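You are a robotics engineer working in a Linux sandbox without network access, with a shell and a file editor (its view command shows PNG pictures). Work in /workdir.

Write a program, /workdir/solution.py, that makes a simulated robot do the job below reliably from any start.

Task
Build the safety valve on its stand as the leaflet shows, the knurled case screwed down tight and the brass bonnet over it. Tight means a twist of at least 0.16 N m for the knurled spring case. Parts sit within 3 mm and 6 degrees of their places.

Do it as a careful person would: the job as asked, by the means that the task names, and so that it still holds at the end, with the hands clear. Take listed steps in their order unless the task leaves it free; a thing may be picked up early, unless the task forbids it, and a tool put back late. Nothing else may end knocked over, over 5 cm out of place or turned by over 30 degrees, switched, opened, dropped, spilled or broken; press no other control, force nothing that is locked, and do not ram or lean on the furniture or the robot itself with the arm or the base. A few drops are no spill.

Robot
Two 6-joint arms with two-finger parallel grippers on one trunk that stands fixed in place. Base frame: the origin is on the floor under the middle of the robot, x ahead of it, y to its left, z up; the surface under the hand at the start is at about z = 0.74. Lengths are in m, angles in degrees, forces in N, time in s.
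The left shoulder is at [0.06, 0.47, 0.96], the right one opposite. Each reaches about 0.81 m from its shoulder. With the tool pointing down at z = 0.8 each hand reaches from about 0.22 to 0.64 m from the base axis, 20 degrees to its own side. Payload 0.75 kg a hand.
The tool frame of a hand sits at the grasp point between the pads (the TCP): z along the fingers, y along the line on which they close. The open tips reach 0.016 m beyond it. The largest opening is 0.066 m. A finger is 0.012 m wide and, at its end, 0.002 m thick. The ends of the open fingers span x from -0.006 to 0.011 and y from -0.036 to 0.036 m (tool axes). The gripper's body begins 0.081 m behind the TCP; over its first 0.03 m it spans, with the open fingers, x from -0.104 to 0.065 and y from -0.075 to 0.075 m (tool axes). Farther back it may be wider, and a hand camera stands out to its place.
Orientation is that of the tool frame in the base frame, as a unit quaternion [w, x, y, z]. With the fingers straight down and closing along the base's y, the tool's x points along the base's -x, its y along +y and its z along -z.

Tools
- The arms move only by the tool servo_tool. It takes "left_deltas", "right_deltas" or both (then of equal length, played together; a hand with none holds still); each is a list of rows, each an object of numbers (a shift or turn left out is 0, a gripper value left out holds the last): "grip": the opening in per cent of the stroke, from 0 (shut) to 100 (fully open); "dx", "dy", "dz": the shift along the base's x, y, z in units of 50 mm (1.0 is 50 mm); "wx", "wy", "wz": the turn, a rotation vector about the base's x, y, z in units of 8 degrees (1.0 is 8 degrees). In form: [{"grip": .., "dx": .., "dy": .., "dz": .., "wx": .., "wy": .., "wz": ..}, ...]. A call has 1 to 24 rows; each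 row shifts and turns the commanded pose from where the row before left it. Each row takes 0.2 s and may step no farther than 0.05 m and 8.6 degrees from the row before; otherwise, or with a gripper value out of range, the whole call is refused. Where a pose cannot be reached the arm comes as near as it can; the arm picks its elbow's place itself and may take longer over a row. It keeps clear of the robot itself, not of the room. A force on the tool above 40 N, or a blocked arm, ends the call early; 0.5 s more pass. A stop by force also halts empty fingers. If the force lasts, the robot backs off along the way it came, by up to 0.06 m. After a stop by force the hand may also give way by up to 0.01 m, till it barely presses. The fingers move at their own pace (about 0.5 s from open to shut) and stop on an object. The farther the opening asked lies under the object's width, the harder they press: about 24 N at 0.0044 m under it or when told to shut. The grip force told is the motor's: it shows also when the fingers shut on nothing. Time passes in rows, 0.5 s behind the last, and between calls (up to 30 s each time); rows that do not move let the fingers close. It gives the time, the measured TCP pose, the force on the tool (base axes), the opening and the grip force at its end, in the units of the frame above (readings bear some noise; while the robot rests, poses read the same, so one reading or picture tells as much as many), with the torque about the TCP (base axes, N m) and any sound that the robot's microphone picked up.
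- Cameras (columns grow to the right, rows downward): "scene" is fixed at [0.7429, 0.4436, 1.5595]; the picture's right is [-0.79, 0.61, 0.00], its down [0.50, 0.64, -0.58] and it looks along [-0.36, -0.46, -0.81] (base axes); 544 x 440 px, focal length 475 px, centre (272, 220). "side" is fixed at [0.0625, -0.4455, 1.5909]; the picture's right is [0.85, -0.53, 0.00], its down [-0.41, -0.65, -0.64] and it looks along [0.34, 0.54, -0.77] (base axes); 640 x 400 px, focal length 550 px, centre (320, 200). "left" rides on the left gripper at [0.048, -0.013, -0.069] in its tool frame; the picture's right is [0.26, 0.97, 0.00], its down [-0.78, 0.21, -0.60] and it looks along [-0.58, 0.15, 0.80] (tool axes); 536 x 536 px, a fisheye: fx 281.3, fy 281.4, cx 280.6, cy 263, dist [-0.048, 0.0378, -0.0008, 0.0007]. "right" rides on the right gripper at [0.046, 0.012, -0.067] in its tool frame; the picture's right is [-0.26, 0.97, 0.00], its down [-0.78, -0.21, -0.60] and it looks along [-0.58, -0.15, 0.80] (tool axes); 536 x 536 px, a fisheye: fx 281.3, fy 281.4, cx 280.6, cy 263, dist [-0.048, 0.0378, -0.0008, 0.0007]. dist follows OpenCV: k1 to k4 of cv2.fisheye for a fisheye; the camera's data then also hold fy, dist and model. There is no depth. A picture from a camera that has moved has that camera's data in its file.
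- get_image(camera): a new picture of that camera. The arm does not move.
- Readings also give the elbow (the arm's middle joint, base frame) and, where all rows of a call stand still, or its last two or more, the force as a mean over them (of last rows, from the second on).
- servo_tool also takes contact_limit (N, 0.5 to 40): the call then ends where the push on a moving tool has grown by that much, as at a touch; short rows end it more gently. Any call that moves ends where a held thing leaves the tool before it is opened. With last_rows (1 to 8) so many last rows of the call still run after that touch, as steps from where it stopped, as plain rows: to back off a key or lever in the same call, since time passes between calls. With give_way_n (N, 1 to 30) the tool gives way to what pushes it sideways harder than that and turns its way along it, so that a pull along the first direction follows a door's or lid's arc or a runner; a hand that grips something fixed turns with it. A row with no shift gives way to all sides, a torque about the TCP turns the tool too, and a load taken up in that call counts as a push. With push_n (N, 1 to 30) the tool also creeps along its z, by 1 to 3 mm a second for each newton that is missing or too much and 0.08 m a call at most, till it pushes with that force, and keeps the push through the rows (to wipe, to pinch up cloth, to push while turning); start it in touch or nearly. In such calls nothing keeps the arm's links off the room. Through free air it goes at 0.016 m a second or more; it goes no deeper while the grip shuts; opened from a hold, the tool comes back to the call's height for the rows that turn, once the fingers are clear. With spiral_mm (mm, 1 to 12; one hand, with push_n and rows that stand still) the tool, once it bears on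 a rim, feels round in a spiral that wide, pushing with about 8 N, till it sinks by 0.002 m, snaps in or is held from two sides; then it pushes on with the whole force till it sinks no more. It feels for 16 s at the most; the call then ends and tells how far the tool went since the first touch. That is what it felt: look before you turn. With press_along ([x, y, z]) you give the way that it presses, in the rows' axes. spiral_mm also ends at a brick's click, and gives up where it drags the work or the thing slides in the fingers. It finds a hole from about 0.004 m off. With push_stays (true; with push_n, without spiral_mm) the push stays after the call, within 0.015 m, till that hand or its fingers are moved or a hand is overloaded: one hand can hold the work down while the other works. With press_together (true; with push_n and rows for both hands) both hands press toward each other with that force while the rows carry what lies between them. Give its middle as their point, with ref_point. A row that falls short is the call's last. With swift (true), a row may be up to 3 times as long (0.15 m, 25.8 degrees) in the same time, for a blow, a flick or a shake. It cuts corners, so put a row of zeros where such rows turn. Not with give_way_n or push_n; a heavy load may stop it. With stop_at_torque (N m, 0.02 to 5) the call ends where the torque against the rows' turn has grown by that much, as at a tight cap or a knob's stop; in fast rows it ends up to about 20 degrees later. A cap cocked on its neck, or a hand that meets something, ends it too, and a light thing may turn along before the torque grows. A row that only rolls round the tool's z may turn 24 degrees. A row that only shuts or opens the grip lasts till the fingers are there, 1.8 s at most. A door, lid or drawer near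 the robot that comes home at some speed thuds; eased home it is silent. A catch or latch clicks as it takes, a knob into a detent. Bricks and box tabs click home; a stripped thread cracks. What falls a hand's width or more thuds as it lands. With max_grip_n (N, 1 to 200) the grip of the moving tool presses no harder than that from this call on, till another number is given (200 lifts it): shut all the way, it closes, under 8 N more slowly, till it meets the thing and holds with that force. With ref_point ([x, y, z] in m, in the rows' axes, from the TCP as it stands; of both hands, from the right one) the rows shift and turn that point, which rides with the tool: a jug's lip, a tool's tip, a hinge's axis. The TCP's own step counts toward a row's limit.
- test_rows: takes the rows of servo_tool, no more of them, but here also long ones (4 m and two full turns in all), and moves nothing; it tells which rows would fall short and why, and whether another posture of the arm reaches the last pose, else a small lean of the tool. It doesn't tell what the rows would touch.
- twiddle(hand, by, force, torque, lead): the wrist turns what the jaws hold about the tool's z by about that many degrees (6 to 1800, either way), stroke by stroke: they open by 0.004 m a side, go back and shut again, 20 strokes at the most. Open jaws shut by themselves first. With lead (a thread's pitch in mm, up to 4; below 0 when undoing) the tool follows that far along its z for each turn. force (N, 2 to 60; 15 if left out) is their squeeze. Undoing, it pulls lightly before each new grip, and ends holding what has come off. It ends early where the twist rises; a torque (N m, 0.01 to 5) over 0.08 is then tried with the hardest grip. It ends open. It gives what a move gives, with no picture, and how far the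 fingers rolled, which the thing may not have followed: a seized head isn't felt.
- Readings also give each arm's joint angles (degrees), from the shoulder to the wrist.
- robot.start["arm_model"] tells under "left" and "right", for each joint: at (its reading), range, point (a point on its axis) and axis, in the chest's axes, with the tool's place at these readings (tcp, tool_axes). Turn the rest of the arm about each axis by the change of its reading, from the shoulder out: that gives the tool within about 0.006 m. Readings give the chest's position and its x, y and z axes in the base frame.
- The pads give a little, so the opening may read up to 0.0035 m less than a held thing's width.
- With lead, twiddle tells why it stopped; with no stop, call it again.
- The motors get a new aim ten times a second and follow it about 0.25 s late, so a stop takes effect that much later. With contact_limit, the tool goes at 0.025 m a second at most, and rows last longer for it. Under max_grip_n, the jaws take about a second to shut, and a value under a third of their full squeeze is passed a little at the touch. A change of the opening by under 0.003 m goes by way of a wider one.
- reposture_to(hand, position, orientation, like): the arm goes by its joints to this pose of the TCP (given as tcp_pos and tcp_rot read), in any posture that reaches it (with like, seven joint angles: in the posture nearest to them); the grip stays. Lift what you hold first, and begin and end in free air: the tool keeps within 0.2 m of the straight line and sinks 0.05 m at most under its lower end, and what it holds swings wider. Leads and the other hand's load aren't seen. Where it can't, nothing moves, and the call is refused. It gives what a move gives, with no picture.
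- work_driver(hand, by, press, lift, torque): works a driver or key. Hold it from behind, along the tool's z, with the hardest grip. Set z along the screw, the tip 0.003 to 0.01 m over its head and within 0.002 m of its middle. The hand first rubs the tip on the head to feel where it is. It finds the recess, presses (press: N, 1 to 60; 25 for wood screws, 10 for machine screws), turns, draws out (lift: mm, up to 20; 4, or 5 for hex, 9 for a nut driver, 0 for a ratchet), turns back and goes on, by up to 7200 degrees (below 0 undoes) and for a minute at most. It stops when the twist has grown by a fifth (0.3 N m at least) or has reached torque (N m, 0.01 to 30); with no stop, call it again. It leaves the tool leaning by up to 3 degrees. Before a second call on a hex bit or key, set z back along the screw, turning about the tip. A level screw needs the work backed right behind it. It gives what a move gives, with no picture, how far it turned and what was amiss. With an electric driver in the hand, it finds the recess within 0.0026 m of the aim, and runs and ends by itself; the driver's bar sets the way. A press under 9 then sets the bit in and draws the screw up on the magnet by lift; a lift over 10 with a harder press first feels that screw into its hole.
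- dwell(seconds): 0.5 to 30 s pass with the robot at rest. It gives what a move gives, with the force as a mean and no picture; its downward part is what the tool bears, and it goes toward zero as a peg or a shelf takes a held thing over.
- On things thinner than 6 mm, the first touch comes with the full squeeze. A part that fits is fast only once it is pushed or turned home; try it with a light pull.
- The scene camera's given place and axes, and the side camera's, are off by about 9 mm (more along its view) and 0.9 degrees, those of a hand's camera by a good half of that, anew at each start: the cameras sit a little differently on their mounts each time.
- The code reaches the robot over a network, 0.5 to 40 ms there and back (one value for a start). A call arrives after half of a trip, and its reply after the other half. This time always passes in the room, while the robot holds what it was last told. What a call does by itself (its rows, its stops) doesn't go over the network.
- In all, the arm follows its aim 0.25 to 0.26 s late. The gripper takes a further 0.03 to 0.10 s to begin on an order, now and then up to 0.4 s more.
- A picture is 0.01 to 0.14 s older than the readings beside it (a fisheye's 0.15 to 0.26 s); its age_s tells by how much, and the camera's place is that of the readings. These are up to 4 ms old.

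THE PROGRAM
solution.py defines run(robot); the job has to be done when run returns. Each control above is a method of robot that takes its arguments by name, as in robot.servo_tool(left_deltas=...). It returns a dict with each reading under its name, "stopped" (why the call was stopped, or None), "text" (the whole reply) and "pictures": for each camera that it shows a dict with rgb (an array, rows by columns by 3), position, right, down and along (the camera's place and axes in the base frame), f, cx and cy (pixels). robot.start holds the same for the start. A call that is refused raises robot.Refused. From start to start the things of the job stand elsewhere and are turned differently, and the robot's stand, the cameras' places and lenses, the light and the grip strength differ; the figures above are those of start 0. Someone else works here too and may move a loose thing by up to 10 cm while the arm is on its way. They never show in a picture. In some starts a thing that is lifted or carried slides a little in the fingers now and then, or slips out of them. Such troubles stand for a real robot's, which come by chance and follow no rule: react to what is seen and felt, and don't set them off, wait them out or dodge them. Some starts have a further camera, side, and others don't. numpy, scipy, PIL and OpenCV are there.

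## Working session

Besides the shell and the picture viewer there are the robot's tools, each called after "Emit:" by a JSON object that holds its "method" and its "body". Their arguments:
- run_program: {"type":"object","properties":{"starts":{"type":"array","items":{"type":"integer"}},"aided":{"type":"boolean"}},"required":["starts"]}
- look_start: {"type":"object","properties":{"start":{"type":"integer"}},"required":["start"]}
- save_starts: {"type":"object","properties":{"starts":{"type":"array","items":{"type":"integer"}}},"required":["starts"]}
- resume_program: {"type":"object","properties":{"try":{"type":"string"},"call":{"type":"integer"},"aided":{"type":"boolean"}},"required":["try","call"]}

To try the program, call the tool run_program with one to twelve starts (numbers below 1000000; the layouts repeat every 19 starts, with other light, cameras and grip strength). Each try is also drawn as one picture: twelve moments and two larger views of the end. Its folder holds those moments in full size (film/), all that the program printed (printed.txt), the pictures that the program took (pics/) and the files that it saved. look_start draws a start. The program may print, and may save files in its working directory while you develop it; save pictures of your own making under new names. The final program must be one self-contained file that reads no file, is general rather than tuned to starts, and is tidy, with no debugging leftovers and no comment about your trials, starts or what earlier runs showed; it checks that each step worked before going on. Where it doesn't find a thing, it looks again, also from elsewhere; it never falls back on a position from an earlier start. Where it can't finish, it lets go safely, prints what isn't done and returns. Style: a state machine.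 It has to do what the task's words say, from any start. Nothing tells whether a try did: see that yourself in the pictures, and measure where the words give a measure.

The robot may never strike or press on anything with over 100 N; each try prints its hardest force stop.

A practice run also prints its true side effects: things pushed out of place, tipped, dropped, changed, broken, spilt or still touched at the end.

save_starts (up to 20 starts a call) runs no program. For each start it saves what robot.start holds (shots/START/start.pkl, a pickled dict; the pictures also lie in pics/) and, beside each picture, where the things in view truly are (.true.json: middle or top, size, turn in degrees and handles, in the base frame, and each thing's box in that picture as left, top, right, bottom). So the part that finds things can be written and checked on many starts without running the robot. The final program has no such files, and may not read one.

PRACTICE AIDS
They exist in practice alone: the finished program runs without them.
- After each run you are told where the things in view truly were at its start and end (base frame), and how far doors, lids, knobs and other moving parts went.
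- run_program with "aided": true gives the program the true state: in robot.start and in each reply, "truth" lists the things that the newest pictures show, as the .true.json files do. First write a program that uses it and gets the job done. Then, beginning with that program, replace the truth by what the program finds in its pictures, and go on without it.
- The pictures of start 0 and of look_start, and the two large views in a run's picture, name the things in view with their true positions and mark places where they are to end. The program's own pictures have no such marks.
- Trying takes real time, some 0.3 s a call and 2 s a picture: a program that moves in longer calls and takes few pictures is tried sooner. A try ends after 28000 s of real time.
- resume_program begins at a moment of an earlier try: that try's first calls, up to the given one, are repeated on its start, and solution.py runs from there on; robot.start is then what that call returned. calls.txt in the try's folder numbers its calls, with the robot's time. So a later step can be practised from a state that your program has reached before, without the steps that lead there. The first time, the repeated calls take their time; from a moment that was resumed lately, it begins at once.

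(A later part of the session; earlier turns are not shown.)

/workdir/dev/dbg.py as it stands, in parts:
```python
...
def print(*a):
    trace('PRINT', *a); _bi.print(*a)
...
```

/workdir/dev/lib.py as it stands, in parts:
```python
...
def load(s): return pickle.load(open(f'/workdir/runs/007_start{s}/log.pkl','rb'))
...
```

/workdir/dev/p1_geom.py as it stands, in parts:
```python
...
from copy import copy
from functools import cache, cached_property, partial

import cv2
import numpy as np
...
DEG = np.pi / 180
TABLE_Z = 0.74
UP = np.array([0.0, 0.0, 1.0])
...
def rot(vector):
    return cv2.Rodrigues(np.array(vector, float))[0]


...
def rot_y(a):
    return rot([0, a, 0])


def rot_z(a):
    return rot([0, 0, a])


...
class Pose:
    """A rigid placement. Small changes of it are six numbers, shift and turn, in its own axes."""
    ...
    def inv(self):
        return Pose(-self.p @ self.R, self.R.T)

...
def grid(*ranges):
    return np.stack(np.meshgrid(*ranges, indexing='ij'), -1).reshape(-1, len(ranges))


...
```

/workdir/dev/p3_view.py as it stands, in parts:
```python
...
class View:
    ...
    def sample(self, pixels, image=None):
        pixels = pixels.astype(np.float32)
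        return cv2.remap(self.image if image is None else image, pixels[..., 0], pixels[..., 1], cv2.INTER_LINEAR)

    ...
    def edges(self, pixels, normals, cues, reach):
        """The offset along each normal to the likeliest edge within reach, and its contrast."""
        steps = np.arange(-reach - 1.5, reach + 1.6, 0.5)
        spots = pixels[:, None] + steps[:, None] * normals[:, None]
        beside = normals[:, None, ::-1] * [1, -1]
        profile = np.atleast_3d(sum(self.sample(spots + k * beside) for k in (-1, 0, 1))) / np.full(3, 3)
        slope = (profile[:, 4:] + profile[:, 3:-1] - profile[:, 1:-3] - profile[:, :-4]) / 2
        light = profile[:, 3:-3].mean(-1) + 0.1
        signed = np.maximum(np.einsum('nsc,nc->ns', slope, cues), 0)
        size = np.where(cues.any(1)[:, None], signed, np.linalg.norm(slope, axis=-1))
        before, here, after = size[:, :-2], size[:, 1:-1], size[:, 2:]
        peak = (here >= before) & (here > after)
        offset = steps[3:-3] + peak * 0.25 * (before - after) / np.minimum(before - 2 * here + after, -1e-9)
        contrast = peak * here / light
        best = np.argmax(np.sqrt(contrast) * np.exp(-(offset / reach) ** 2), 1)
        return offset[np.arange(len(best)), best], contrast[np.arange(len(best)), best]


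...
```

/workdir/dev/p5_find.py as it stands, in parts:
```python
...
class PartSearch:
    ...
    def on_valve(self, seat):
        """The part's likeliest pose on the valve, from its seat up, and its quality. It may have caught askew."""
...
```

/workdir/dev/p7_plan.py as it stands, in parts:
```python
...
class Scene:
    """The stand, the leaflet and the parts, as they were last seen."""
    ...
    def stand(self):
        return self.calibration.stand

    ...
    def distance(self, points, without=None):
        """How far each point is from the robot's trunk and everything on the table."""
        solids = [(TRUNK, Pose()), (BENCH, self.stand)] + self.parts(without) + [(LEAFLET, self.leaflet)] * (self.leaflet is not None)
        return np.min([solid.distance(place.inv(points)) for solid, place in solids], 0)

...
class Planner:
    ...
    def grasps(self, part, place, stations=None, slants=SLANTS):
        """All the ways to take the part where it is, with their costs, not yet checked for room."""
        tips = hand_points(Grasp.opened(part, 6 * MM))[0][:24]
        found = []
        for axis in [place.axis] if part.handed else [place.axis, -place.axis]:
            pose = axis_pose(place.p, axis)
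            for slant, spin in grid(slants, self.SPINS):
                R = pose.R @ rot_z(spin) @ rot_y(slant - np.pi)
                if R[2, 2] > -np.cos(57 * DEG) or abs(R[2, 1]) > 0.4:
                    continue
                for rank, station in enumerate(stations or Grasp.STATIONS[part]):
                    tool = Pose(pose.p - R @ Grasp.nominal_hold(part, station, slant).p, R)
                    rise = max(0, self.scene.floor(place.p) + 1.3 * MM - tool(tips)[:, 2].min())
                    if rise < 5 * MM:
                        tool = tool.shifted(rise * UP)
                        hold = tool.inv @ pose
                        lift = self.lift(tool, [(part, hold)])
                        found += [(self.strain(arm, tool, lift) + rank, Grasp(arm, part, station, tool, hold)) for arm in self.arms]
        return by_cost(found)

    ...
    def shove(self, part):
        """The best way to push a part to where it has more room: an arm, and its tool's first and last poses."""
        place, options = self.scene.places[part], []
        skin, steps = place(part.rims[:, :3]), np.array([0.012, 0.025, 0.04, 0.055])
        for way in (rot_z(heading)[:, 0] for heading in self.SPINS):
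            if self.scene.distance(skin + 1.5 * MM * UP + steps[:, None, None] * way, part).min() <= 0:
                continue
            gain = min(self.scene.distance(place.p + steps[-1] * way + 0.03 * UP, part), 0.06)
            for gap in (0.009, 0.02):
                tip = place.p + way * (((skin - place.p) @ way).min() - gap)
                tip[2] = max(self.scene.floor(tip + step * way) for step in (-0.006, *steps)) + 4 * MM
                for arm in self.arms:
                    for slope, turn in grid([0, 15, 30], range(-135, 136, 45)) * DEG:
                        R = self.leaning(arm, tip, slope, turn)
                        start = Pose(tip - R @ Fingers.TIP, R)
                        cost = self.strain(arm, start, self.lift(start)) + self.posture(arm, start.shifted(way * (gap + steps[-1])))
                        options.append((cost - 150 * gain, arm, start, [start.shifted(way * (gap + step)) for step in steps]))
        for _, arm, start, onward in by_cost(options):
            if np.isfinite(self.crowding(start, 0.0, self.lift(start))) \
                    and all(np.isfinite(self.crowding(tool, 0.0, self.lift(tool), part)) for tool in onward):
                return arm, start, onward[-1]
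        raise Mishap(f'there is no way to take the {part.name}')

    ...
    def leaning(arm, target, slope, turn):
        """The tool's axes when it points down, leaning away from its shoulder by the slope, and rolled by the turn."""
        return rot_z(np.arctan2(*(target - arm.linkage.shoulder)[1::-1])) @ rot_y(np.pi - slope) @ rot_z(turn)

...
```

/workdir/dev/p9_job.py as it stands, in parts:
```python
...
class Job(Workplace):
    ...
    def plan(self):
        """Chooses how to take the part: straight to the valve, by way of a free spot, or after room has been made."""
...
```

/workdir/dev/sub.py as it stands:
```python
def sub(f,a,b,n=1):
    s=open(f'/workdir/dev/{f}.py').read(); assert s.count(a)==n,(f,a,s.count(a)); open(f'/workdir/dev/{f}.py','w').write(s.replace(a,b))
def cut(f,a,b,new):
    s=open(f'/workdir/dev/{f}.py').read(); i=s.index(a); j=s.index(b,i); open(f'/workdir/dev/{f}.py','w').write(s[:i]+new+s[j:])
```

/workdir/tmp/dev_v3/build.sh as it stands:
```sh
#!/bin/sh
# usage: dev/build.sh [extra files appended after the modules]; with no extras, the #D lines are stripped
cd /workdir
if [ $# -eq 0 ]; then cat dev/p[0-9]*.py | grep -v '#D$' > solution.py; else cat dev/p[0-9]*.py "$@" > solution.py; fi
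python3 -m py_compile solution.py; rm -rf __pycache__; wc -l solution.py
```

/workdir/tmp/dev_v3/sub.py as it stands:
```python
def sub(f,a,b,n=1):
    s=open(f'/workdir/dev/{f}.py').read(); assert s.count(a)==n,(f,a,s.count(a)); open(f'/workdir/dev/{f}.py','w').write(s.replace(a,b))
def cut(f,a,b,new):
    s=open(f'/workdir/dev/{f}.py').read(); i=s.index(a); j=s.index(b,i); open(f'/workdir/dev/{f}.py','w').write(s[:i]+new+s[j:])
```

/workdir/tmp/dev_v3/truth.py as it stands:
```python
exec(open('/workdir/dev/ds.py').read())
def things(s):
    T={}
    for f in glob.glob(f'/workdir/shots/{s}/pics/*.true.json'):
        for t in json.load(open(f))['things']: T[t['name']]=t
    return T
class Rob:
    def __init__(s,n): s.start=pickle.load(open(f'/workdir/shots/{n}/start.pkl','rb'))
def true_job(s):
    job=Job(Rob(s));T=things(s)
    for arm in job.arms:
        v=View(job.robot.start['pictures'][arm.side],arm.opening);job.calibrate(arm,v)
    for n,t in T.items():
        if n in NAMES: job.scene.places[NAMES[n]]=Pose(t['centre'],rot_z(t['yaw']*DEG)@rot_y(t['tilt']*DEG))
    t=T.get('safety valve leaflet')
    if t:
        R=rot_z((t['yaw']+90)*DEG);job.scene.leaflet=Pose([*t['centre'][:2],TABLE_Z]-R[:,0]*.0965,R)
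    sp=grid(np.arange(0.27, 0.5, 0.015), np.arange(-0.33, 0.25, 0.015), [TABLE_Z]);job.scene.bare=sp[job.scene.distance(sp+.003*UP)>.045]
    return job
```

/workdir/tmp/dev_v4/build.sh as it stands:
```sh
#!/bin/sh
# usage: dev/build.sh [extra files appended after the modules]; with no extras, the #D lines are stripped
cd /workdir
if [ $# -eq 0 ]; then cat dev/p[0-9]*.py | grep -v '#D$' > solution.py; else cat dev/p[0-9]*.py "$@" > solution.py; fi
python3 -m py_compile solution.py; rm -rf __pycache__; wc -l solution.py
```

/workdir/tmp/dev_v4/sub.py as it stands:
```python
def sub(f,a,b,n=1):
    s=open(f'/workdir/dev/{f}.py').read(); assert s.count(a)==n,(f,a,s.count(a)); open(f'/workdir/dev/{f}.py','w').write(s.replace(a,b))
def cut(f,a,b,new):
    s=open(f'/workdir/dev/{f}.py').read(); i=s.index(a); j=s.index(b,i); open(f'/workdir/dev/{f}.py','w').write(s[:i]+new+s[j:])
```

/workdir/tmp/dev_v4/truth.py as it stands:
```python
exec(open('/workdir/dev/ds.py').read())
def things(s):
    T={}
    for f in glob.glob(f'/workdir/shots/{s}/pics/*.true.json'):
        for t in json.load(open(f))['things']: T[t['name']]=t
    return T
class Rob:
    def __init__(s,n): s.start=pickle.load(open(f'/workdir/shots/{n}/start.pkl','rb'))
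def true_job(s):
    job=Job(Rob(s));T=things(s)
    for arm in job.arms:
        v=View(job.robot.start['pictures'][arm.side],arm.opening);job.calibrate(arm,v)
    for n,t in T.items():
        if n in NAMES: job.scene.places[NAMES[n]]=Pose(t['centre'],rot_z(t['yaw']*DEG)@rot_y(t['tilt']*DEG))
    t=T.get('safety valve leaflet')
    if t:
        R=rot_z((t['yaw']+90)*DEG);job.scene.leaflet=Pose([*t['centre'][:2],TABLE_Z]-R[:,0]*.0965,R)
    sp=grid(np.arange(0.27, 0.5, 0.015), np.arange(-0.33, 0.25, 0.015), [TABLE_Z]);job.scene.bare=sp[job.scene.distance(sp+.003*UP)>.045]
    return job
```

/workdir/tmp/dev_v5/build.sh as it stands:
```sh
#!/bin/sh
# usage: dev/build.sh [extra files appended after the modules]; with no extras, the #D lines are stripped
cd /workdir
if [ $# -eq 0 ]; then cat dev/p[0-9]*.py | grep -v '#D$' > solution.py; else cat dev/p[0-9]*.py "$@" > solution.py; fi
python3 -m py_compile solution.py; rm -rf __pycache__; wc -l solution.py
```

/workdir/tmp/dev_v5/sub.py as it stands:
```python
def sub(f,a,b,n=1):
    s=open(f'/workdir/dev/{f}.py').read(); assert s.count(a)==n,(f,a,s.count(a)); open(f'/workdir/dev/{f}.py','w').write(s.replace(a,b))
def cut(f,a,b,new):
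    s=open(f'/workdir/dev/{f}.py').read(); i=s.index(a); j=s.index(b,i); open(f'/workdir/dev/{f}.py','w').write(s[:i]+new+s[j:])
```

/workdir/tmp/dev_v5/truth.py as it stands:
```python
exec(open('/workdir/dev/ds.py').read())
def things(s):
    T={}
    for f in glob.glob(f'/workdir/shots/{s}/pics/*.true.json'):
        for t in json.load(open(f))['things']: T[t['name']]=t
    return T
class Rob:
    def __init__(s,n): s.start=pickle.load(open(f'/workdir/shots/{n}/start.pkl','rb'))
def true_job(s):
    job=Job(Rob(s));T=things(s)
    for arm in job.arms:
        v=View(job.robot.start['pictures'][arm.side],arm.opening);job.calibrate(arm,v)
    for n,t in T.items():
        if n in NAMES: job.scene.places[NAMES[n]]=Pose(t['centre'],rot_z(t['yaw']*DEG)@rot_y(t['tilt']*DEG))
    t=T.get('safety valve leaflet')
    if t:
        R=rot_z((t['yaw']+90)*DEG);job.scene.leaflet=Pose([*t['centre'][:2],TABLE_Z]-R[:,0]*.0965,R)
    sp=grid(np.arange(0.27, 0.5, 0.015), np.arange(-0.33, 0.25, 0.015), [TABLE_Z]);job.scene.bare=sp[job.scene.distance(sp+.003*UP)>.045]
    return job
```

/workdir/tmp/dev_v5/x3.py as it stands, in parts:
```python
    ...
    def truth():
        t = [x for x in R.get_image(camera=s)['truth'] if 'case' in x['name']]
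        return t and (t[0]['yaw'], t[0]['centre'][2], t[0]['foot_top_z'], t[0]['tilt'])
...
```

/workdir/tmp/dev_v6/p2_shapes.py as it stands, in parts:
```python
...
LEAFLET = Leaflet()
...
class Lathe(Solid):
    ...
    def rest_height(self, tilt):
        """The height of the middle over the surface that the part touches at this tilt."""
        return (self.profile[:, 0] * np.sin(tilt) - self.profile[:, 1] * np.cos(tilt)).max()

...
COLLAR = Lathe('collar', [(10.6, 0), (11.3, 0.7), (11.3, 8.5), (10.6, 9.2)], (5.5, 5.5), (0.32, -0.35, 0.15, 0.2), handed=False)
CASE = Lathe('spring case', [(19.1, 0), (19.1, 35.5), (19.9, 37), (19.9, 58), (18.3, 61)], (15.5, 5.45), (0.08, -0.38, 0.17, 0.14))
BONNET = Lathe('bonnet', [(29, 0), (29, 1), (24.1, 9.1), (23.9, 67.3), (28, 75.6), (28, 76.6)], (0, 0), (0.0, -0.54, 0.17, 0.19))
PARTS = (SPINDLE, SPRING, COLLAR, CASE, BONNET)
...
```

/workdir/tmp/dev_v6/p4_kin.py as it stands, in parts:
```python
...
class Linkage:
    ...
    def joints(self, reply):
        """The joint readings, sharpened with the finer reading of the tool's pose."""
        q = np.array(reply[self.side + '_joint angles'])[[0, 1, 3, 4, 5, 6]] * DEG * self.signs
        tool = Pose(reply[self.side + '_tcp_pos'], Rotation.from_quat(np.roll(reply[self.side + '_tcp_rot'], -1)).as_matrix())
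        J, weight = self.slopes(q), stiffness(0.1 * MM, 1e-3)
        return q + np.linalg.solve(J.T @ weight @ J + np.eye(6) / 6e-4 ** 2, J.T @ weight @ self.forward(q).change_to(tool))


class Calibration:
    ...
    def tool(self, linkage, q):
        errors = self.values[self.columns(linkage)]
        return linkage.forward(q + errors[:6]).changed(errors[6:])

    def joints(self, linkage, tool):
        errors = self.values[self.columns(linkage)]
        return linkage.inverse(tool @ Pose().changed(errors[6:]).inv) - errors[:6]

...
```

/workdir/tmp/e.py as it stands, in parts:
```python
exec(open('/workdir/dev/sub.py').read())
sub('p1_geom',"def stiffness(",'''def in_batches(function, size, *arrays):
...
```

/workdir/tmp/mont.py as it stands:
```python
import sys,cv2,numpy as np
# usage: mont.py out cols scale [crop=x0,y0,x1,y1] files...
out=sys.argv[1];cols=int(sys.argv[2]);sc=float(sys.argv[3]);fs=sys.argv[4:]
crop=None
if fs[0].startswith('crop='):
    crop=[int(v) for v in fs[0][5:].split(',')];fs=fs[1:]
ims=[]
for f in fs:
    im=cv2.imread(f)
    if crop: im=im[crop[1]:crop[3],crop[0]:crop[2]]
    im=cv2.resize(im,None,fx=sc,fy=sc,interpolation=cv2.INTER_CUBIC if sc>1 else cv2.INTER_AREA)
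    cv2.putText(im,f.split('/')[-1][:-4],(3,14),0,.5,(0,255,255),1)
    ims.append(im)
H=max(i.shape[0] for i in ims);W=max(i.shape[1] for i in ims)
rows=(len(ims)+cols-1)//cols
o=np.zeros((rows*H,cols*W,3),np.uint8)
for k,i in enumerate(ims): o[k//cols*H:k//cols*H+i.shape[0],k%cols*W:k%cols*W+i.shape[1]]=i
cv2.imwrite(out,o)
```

```bash
cd /workdir; python3 - <<'EOF'
exec(open('/workdir/dev/sub.py').read())
sub('p3_view',"np.atleast_3d(sum(self.sample(spots + k * beside) for k in (-1, 0, 1))) / np.full(3, 3)","np.atleast_3d(sum(self.sample(spots + k * beside) for k in (-1, 0, 1)) / 3) * np.ones(3)")
EOF
cat dev/ds.py; cat > tmp/cov.py <<'EOF'
exec(open('/workdir/dev/truth.py').read())
trace=lambda *a:None
seed=int(sys.argv[1]);mode=sys.argv[2];rng=np.random.default_rng(seed);out=[]
for s in range(seed%2,19,2):
    job=true_job(s);base=dict(job.scene.places)
    if len(base)<5: print('few',s,len(base))
    for k in range(int(sys.argv[3])):
        i=rng.integers(5);part=PARTS[i]
        job.scene.places={p:(job.scene.on_valve(p,Scene.SEATS) if j<i else base[p]) for j,p in enumerate(PARTS) if p in base and p is not part}
        job.built=list(PARTS[:i]);job.part=part;job.planner.failed=[]
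        while True:
            tilt=rng.choice([0,part.lying_tilt],p=[.7,.3] if part is COLLAR else [.2,.8])*DEG
            if part in(CASE,BONNET) and tilt==0 and rng.random()<.3: tilt=np.pi
            xy=[rng.uniform(.2,.26),rng.uniform(-.3,.3)] if mode=='near' else [rng.uniform(.21,.64),rng.uniform(-.42,.35)]
            pl=Pose([*xy,TABLE_Z+part.rest_height(tilt)],rot_z(rng.uniform(0,2*np.pi))@rot_y(tilt))
            skin=pl(np.vstack([part.rims[:,:3],np.linspace(-.5,.5,9)[:,None]*UP*part.height]))
            if job.scene.distance(skin+.0005*UP).min()>0: break
        job.scene.places[part]=pl;t=time.process_time()
        try:
            st=job.plan(); res='direct' if st.__name__=='approach' and np.linalg.norm((job.goal.p-job.scene.stand.p)[:2])<.01 else 'relay'
            if st.__name__=='move_neighbour':
                st=st(); res='neighbour'
                if st.__name__=='shove': res='shove'; job.planner.shove(part)
        except Mishap: res='NONE'
        out.append((s,part.name,pl.p,pl.R,res,job.scene.stand.p))
        if res in('NONE','shove','neighbour'): print(s,part.name,pl.p*1e3,pl.axis,res,'stand',job.scene.stand.p[:2]*1e3,'leaf',job.scene.leaflet and round(float(LEAFLET.distance(job.scene.leaflet.inv(pl.p)))*1e3),round(time.process_time()-t),flush=True)
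pickle.dump(out,open(f'/workdir/tmp/cov_{mode}{seed}.pkl','wb'))
import collections;print(collections.Counter(o[4] for o in out))
EOF
(OMP_NUM_THREADS=1 timeout 560 python3 tmp/cov.py 0 all 12 > tmp/o0 2>&1 & OMP_NUM_THREADS=1 timeout 560 python3 tmp/cov.py 1 all 12 > tmp/o1 2>&1; wait); cat tmp/o0 tmp/o1
```

```text
exec(open('/workdir/dev/lib.py').read())
LK={h:Linkage(h) for h in('left','right')}
def views_of(s):
    L=load(s);out={}
    for h in('left','right'):
        E=[e for e in L if e['h']==h];V=[]
        for e in E:
            v=View(e['pic'],e['r'][h+'_gripper_width']);v.read=read_pose(e['r'],h);v.r=e['r'];v.truth=e['truth'];v.q=LK[h].joints(e['r']);v.h=h;V.append(v)
        m=find_mount([V[0],V[12],V[13]],V[0].read.inv@V[0].camera)
        for v in V: v.mount=m;v.camera=v.read@m
        out[h]=V
    return out
def coarse(v,guess):
    G=np.stack(np.meshgrid(np.arange(-60,60,3.),np.arange(-60,60,3.),np.arange(-20,21,5.)),-1).reshape(-1,3)*MM
    place=v.camera.inv@Pose(guess);rows=BENCH.outline(place.inv.p)[::3]
    px,n=v.trace(rows,place);U=v.pixels(place(rows[:,:3]+G[:,None]))
    d=v.sample(U+3*n)-v.sample(U-3*n)
    sc=np.tanh((d*rows[:,6:]).sum(-1)/.1).mean(1)
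    return Pose(guess+G[sc.argmax()])
def calibrated(s,verbose=False):
    VV=views_of(s);C=Calibration();C.values[:2]={2:(.360,.022),6:(.405,-.071),12:(.402,.024),16:(.405,.024)}[s]
    for h in VV:
        for i,v in enumerate(VV[h][:12]):
            e,S,N=C.expectation(LK[h],v.q,v.mount);cov=S@C.covariance@S.T+N;start=None
            if i==0: start=v.camera.inv@coarse(v,C.stand.p)
            f=Fit(BENCH,[Sight(v,Pose(),[(v.fingers,v.mount.inv)])],e,np.linalg.inv(cov),(10,8,6,4,3,2,2) if i<3 else (5,4,3,2,2),start)
            if verbose: print(h,i,f.count,round(f.support,2),e.change_to(f.place)*np.r_[[1e3]*3,[1/DEG]*3])
            v.fit=f
            if f.support>.45 and f.count>60: C.add(LK[h],v.q,v.mount,f)
    for h in VV:
        for v in VV[h]:
            e,S,N=C.expectation(LK[h],v.q,v.mount)
            f=Fit(BENCH,[Sight(v,Pose(),[(v.fingers,v.mount.inv)])],e,np.linalg.inv(N),(3,2,2))
            v.camera=C.stand@(f.place if f.support>.45 else e).inv;v.tool=v.camera@v.mount.inv
    return C,VV

NAMES={'valve spindle':SPINDLE,'valve spring':SPRING,'spring collar':COLLAR,'knurled spring case':CASE,'brass bonnet':BONNET}
def rect_overlay(v,body,place,half,n=300,dots=True,cam=None):
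    cam=cam or v.camera;c=place.p;d=unit(c-cam.p);x=unit(np.cross(d,UP));y=np.cross(d,x)
    g=np.linspace(-half,half,n);P=c+g[None,:,None]*x+g[:,None,None]*y
    im=np.clip(v.sample(v.pixels(cam.inv(P)))[...,::-1]*300,0,255).astype('u1').copy()
    if dots:
        Q=place(body.outline(place.inv(cam.p))[:,:3])-cam.p;Q=Q/(Q@d)[:,None]*np.linalg.norm(c-cam.p)
        for u in (np.c_[Q@x,Q@y]+half)/(2*half)*(n-1): cv2.circle(im,tuple((u*16).astype(int)),12,(255,0,255),-1,cv2.LINE_AA,4)
    return im
6 collar [602.95 -53.37 751.3 ] [ 0.66 -0.76  0.  ] NONE stand [407.37 -75.33] leaf None 1
8 spring [595.62  29.16 748.1 ] [0.97 0.25 0.  ] NONE stand [403.67 -74.51] leaf 56 1
8 spring [461.54 -53.03 748.1 ] [-0.04  1.    0.  ] shove stand [403.67 -74.51] leaf 148 1
14 collar [542.63 -34.28 744.6 ] [0. 0. 1.] neighbour stand [351.6  -24.39] leaf 54 2
Counter({'direct': 96, 'relay': 20, 'NONE': 2, 'shove': 1, 'neighbour': 1})
9 spindle [ 218.53 -356.97  748.99] [ 0.21  0.97 -0.14] NONE stand [408.71 -74.77] leaf None 1
9 spindle [603.58  96.14 748.99] [-0.35 -0.93 -0.14] shove stand [408.71 -74.77] leaf None 1
9 bonnet [625.66 -67.28 769.  ] [ 0.52 -0.85  0.  ] NONE stand [408.71 -74.77] leaf None 1
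15 collar [449.31 -94.15 751.3 ] [ 0.87 -0.5   0.  ] neighbour stand [403.84  24.13] leaf None 2
Counter({'direct': 90, 'relay': 14, 'NONE': 2, 'shove': 1, 'neighbour': 1})
```

```bash
cd /workdir; (OMP_NUM_THREADS=1 timeout 560 python3 tmp/cov.py 0 near 7 > tmp/o0 2>&1 & OMP_NUM_THREADS=1 timeout 560 python3 tmp/cov.py 1 near 7 > tmp/o1 2>&1; wait); cat tmp/o0 tmp/o1; python3 tmp/mont.py tmp/a.png 4 0.8 shots/{12,15,0,2,3,4,7,14}/pics/000_scene.png
```

```text
4 collar [224.88 140.69 751.3 ] [-0.24 -0.97  0.  ] NONE stand [404.18  28.4 ] leaf 329 1
6 spindle [214.5  232.87 748.99] [ 0.15  0.98 -0.14] NONE stand [407.37 -75.33] leaf None 1
10 spring case [204.34  -0.02 759.9 ] [-0.04 -1.    0.  ] NONE stand [408.94 -26.53] leaf None 1
12 spring case [219.53 296.42 759.9 ] [ 0.19 -0.98  0.  ] NONE stand [399.27  30.51] leaf 378 1
14 collar [ 247.95 -106.63  751.3 ] [ 0.29 -0.96  0.  ] neighbour stand [351.6  -24.39] leaf 303 4
14 spring [200.02 146.63 748.1 ] [ 0.6 -0.8  0. ] NONE stand [351.6  -24.39] leaf 300 1
16 spring [207.36 260.26 748.1 ] [-0.4  -0.92  0.  ] NONE stand [404.39  24.17] leaf None 1
18 spring [205.16 117.69 748.1 ] [-0.47  0.88  0.  ] NONE stand [399.96  29.82] leaf 385 2
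18 spindle [209.12  53.98 748.99] [-0.33 -0.93 -0.14] NONE stand [399.96  29.82] leaf 369 1
Counter({'direct': 48, 'relay': 13, 'NONE': 8, 'neighbour': 1})
1 collar [208.65 269.19 751.3 ] [-0.38  0.93  0.  ] NONE stand [399.97 126.39] leaf 285 1
3 spindle [211.5  181.42 748.99] [ 0.36  0.92 -0.14] NONE stand [453.34  70.17] leaf 385 1
13 spindle [205.62  59.71 748.99] [-0.06  0.99 -0.14] NONE stand [ 404.54 -127.26] leaf None 1
13 spindle [ 217.3  -241.37  748.99] [-0.06 -0.99 -0.14] shove stand [ 404.54 -127.26] leaf None 1
Counter({'direct': 43, 'relay': 16, 'NONE': 3, 'shove': 1})
```

View /workdir/tmp/a.png

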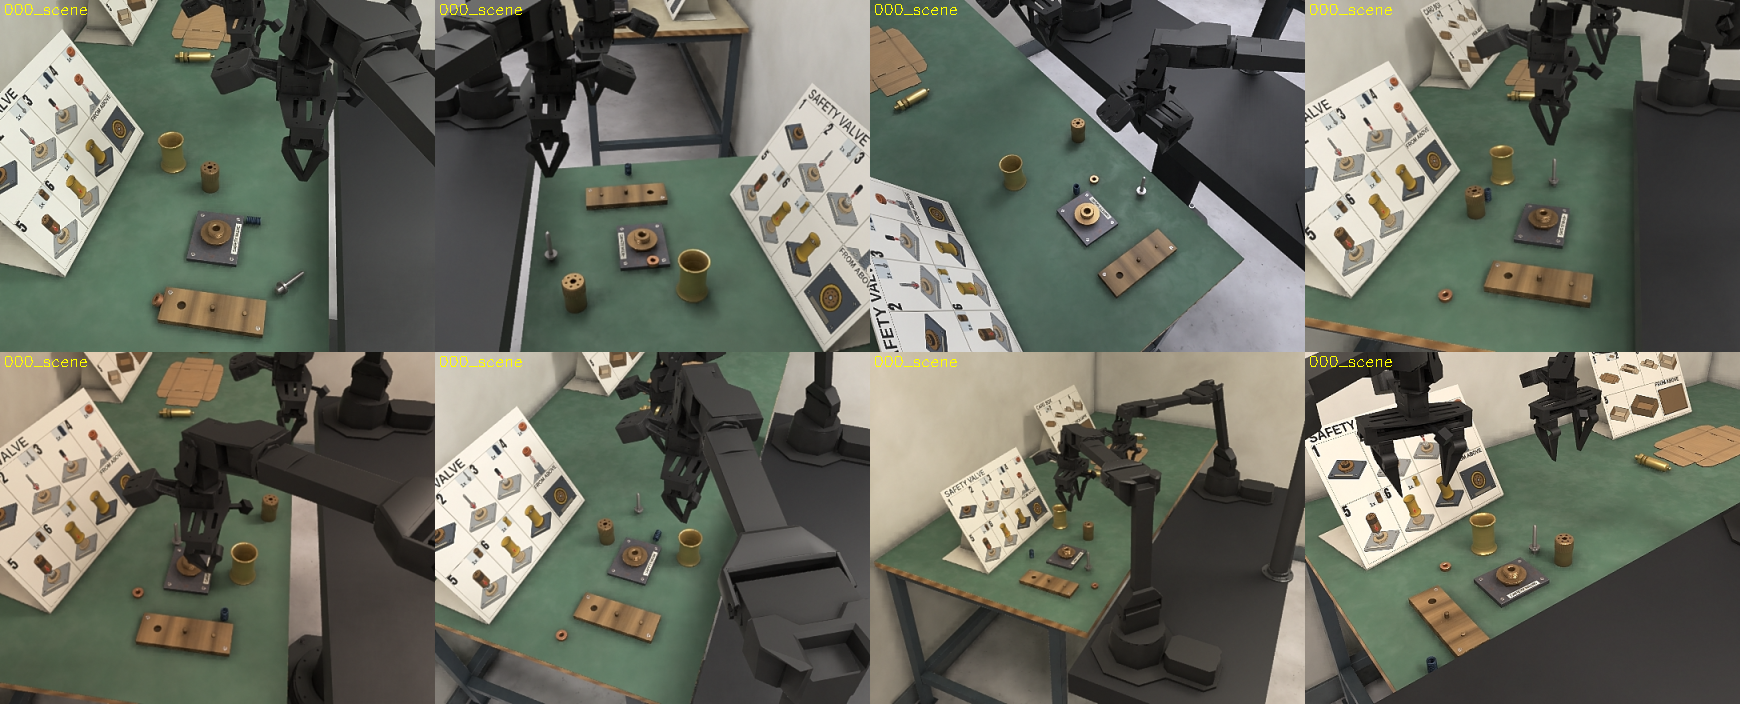

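```bash
cd /workdir; cat > tmp/cov2.py <<'EOF'
exec(open('/workdir/dev/truth.py').read())
trace=lambda *a:None
C=sum((pickle.load(open(f,'rb')) for f in sorted(glob.glob('tmp/cov_*.pkl'))),[])
C=[c for c in C if c[4] in('NONE','shove')]+[(12,'spindle',np.array([.22,.111,.749]),rot_z(156*DEG-np.pi/2)@rot_y(98*DEG),'NONE',0),(12,'spindle',np.array([.22,.111,.749]),rot_z(156*DEG+np.pi/2)@rot_y(98*DEG),'NONE',0)]
P={p.name:p for p in PARTS};jobs={}
for s,name,p,R,old,_ in C[int(sys.argv[1])::2]:
    if s not in jobs: j=true_job(s);jobs[s]=j,dict(j.scene.places)
    job,base=jobs[s];part=P[name];i=PARTS.index(part)
    job.scene.places={q:(job.scene.on_valve(q,Scene.SEATS) if j<i else base[q]) for j,q in enumerate(PARTS) if q in base and q is not part}
    job.built=list(PARTS[:i]);job.part=part;job.planner.failed=[];job.scene.places[part]=pl=Pose(p,R);t=time.process_time();x=''
    try:
        st=job.plan(); res='direct' if st.__name__=='approach' and np.linalg.norm((job.goal.p-job.scene.stand.p)[:2])<.01 else 'relay'
        if st.__name__=='move_neighbour':
            st=st(); res='neighbour'
            if st.__name__=='shove':
                res='shove'; arm,a,b=job.planner.shove(part);x=(arm.side,(b.p-a.p)*1e3,a.axis,a.R[:,1],arm.joints(a)/DEG)
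        else: g=job.grasp;x=(g.arm.side,g.tool.axis,g.tool.R[:,1],g.arm.joints(g.tool)/DEG)
    except Mishap: res='NONE'
    print(s,name,p*1e3,pl.axis,old,'->',res,round(time.process_time()-t),*x,flush=True)
EOF
cat > tmp/e.py <<'EOF'
exec(open('/workdir/dev/sub.py').read())
sub('p7_plan',"""        found = []
        for axis in [place.axis]""","""        spins = np.r_[self.SPINS, self.SPINS + 7.5 * DEG] if abs(place.axis[2]) < 0.3 else self.SPINS
        found = []
        for axis in [place.axis]""")
sub('p7_plan',"grid(slants, self.SPINS):","grid(slants, spins):")
EOF
python3 tmp/e.py; (OMP_NUM_THREADS=1 timeout 500 python3 tmp/cov2.py 0 > tmp/o0 2>&1 & OMP_NUM_THREADS=1 timeout 500 python3 tmp/cov2.py 1 > tmp/o1 2>&1; wait); cat tmp/o0 tmp/o1
```

```text
6 collar [602.95 -53.37 751.3 ] [ 0.66 -0.76  0.  ] NONE -> NONE 1
8 spring [461.54 -53.03 748.1 ] [-0.04  1.    0.  ] shove -> shove 2 right [ 0. 75.  0.] [ 0.19  0.18 -0.97] [-0.01 -0.98 -0.18] [  42.12   45.29   80.41    2.89   39.46 -132.02]
9 spindle [603.58  96.14 748.99] [-0.35 -0.93 -0.14] shove -> relay 14 left [ 0.3  -0.25 -0.92] [ 0.85 -0.37  0.38] [-34.6   63.22  46.7    1.45  48.29  80.85]
4 collar [224.88 140.69 751.3 ] [-0.24 -0.97  0.  ] NONE -> direct 1 left [-0.43 -0.62 -0.65] [ 0.9  -0.22 -0.38] [-37.83  34.21 124.78 -76.17  51.17 120.76]
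10 spring case [204.34  -0.02 759.9 ] [-0.04 -1.    0.  ] NONE -> NONE 2
14 spring [200.02 146.63 748.1 ] [ 0.6 -0.8  0. ] NONE -> NONE 2
18 spring [205.16 117.69 748.1 ] [-0.47  0.88  0.  ] NONE -> NONE 3
1 collar [208.65 269.19 751.3 ] [-0.38  0.93  0.  ] NONE -> NONE 1
13 spindle [205.62  59.71 748.99] [-0.06  0.99 -0.14] NONE -> relay 20 left [-0.38  0.11 -0.92] [ 0.93  0.01 -0.38] [-61.97  45.45  82.29 -17.9   69.57  34.35]
12 spindle [220. 111. 749.] [ 0.4   0.9  -0.14] NONE -> direct 20 left [-0.48 -0.57 -0.67] [ 0.87 -0.43 -0.26] [-43.68  36.92 117.87 -71.48  49.43 127.1 ]
8 spring [595.62  29.16 748.1 ] [0.97 0.25 0.  ] NONE -> NONE 1
9 spindle [ 218.53 -356.97  748.99] [ 0.21  0.97 -0.14] NONE -> relay 18 right [-0.4  -0.05 -0.91] [-0.89  0.25  0.38] [ 28.2   20.33 138.14   7.12  46.48 -57.18]
9 bonnet [625.66 -67.28 769.  ] [ 0.52 -0.85  0.  ] NONE -> NONE 1
6 spindle [214.5  232.87 748.99] [ 0.15  0.98 -0.14] NONE -> relay 12 left [-0.4  -0.07 -0.91] [-0.91  0.19  0.38] [-43.35  24.66 125.86 -27.7   46.32 -99.2 ]
12 spring case [219.53 296.42 759.9 ] [ 0.19 -0.98  0.  ] NONE -> relay 20 left [-0.41  0.18 -0.89] [ 0.91  0.18 -0.38] [-40.34  24.06 127.41  -8.66  52.78  48.91]
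16 spring [207.36 260.26 748.1 ] [-0.4  -0.92  0.  ] NONE -> NONE 2
18 spindle [209.12  53.98 748.99] [-0.33 -0.93 -0.14] NONE -> neighbour 5
3 spindle [211.5  181.42 748.99] [ 0.36  0.92 -0.14] NONE -> direct 13 left [-0.54 -0.55 -0.64] [ 0.84 -0.38 -0.38] [-33.92  34.79 126.3  -65.68  56.44 128.14]
13 spindle [ 217.3  -241.37  748.99] [-0.06 -0.99 -0.14] shove -> shove 2 right [ 0. 75.  0.] [ 0.  0. -1.] [ 0.05 -1.   -0.  ] [  47.76   12.71  145.73    1.66   22.07 -133.63]
12 spindle [220. 111. 749.] [-0.4  -0.9  -0.14] NONE -> relay 25 left [-0.3   0.27 -0.91] [-0.87  0.33  0.38] [ -61.73   42.05   89.7    -7.65   69.11 -124.61]
```

```bash
cd /workdir; cat > tmp/e.py <<'EOF'
exec(open('/workdir/dev/sub.py').read())
sub('p7_plan','"""The best way to push a part to where it has more room: an arm, and its tool\'s first and last poses."""','"""The best way to push a part to where it has more room and is nearer: an arm, and its tool\'s first and last poses."""')
sub('p7_plan',"""            gain = min(self.scene.distance(place.p + steps[-1] * way + 0.03 * UP, part), 0.06)
""","""            end = place.p + steps[-1] * way
            gain = min(self.scene.distance(end + 0.03 * UP, part), 0.06) - 0.5 * abs(end[0] - self.scene.stand.p[0])
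""")
sub('p7_plan',"""                    for slope, turn in grid([0, 15, 30], range(-135, 136, 45)) * DEG:
                        R = self.leaning(arm, tip, slope, turn)
""","""                    for (slope, drag), turn in product(((0, 0), (15, 0), (30, 0), (45, 0), (0, 15), (0, 30)), range(-135, 136, 45)):
                        R = rot(np.cross(UP, way) * drag * DEG) @ self.leaning(arm, tip, slope * DEG, turn * DEG)
""")
sub('p1_geom',"cached_property, partial\n","cached_property, partial\nfrom itertools import product\n")
EOF
python3 tmp/e.py; (OMP_NUM_THREADS=1 timeout 500 python3 tmp/cov2.py 0 > tmp/o0 2>&1 & OMP_NUM_THREADS=1 timeout 500 python3 tmp/cov2.py 1 > tmp/o1 2>&1; wait); cat tmp/o0 tmp/o1 | grep -v "> relay\|> direct"
```

```text
6 collar [602.95 -53.37 751.3 ] [ 0.66 -0.76  0.  ] NONE -> NONE 2
8 spring [461.54 -53.03 748.1 ] [-0.04  1.    0.  ] shove -> shove 2 right [ 0. 75.  0.] [ 0.19  0.18 -0.97] [-0.01 -0.98 -0.18] [  42.12   45.29   80.41    2.89   39.46 -132.02]
10 spring case [204.34  -0.02 759.9 ] [-0.04 -1.    0.  ] NONE -> NONE 2
14 spring [200.02 146.63 748.1 ] [ 0.6 -0.8  0. ] NONE -> NONE 2
18 spring [205.16 117.69 748.1 ] [-0.47  0.88  0.  ] NONE -> NONE 3
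1 collar [208.65 269.19 751.3 ] [-0.38  0.93  0.  ] NONE -> NONE 2
8 spring [595.62  29.16 748.1 ] [0.97 0.25 0.  ] NONE -> NONE 2
9 bonnet [625.66 -67.28 769.  ] [ 0.52 -0.85  0.  ] NONE -> NONE 2
16 spring [207.36 260.26 748.1 ] [-0.4  -0.92  0.  ] NONE -> NONE 2
18 spindle [209.12  53.98 748.99] [-0.33 -0.93 -0.14] NONE -> neighbour 5
13 spindle [ 217.3  -241.37  748.99] [-0.06 -0.99 -0.14] shove -> shove 2 right [61.82 16.56  0.  ] [-0.48 -0.13 -0.87] [-0.84 -0.2   0.5 ] [ 46.38  29.31 120.95  19.73  57.86 -69.66]
```

```bash
cd /workdir; python3 - <<'EOF'
exec(open('/workdir/dev/sub.py').read())
sub('p7_plan',"(30, 0), (45, 0), (0, 15)","(30, 0), (0, 15)")
EOF
dev/build.sh; cp solution.py tmp/final_v8.py; mkdir -p tmp/dev_v8; cp dev/p[0-9]*.py tmp/dev_v8/
```

```text
1861 solution.py
```

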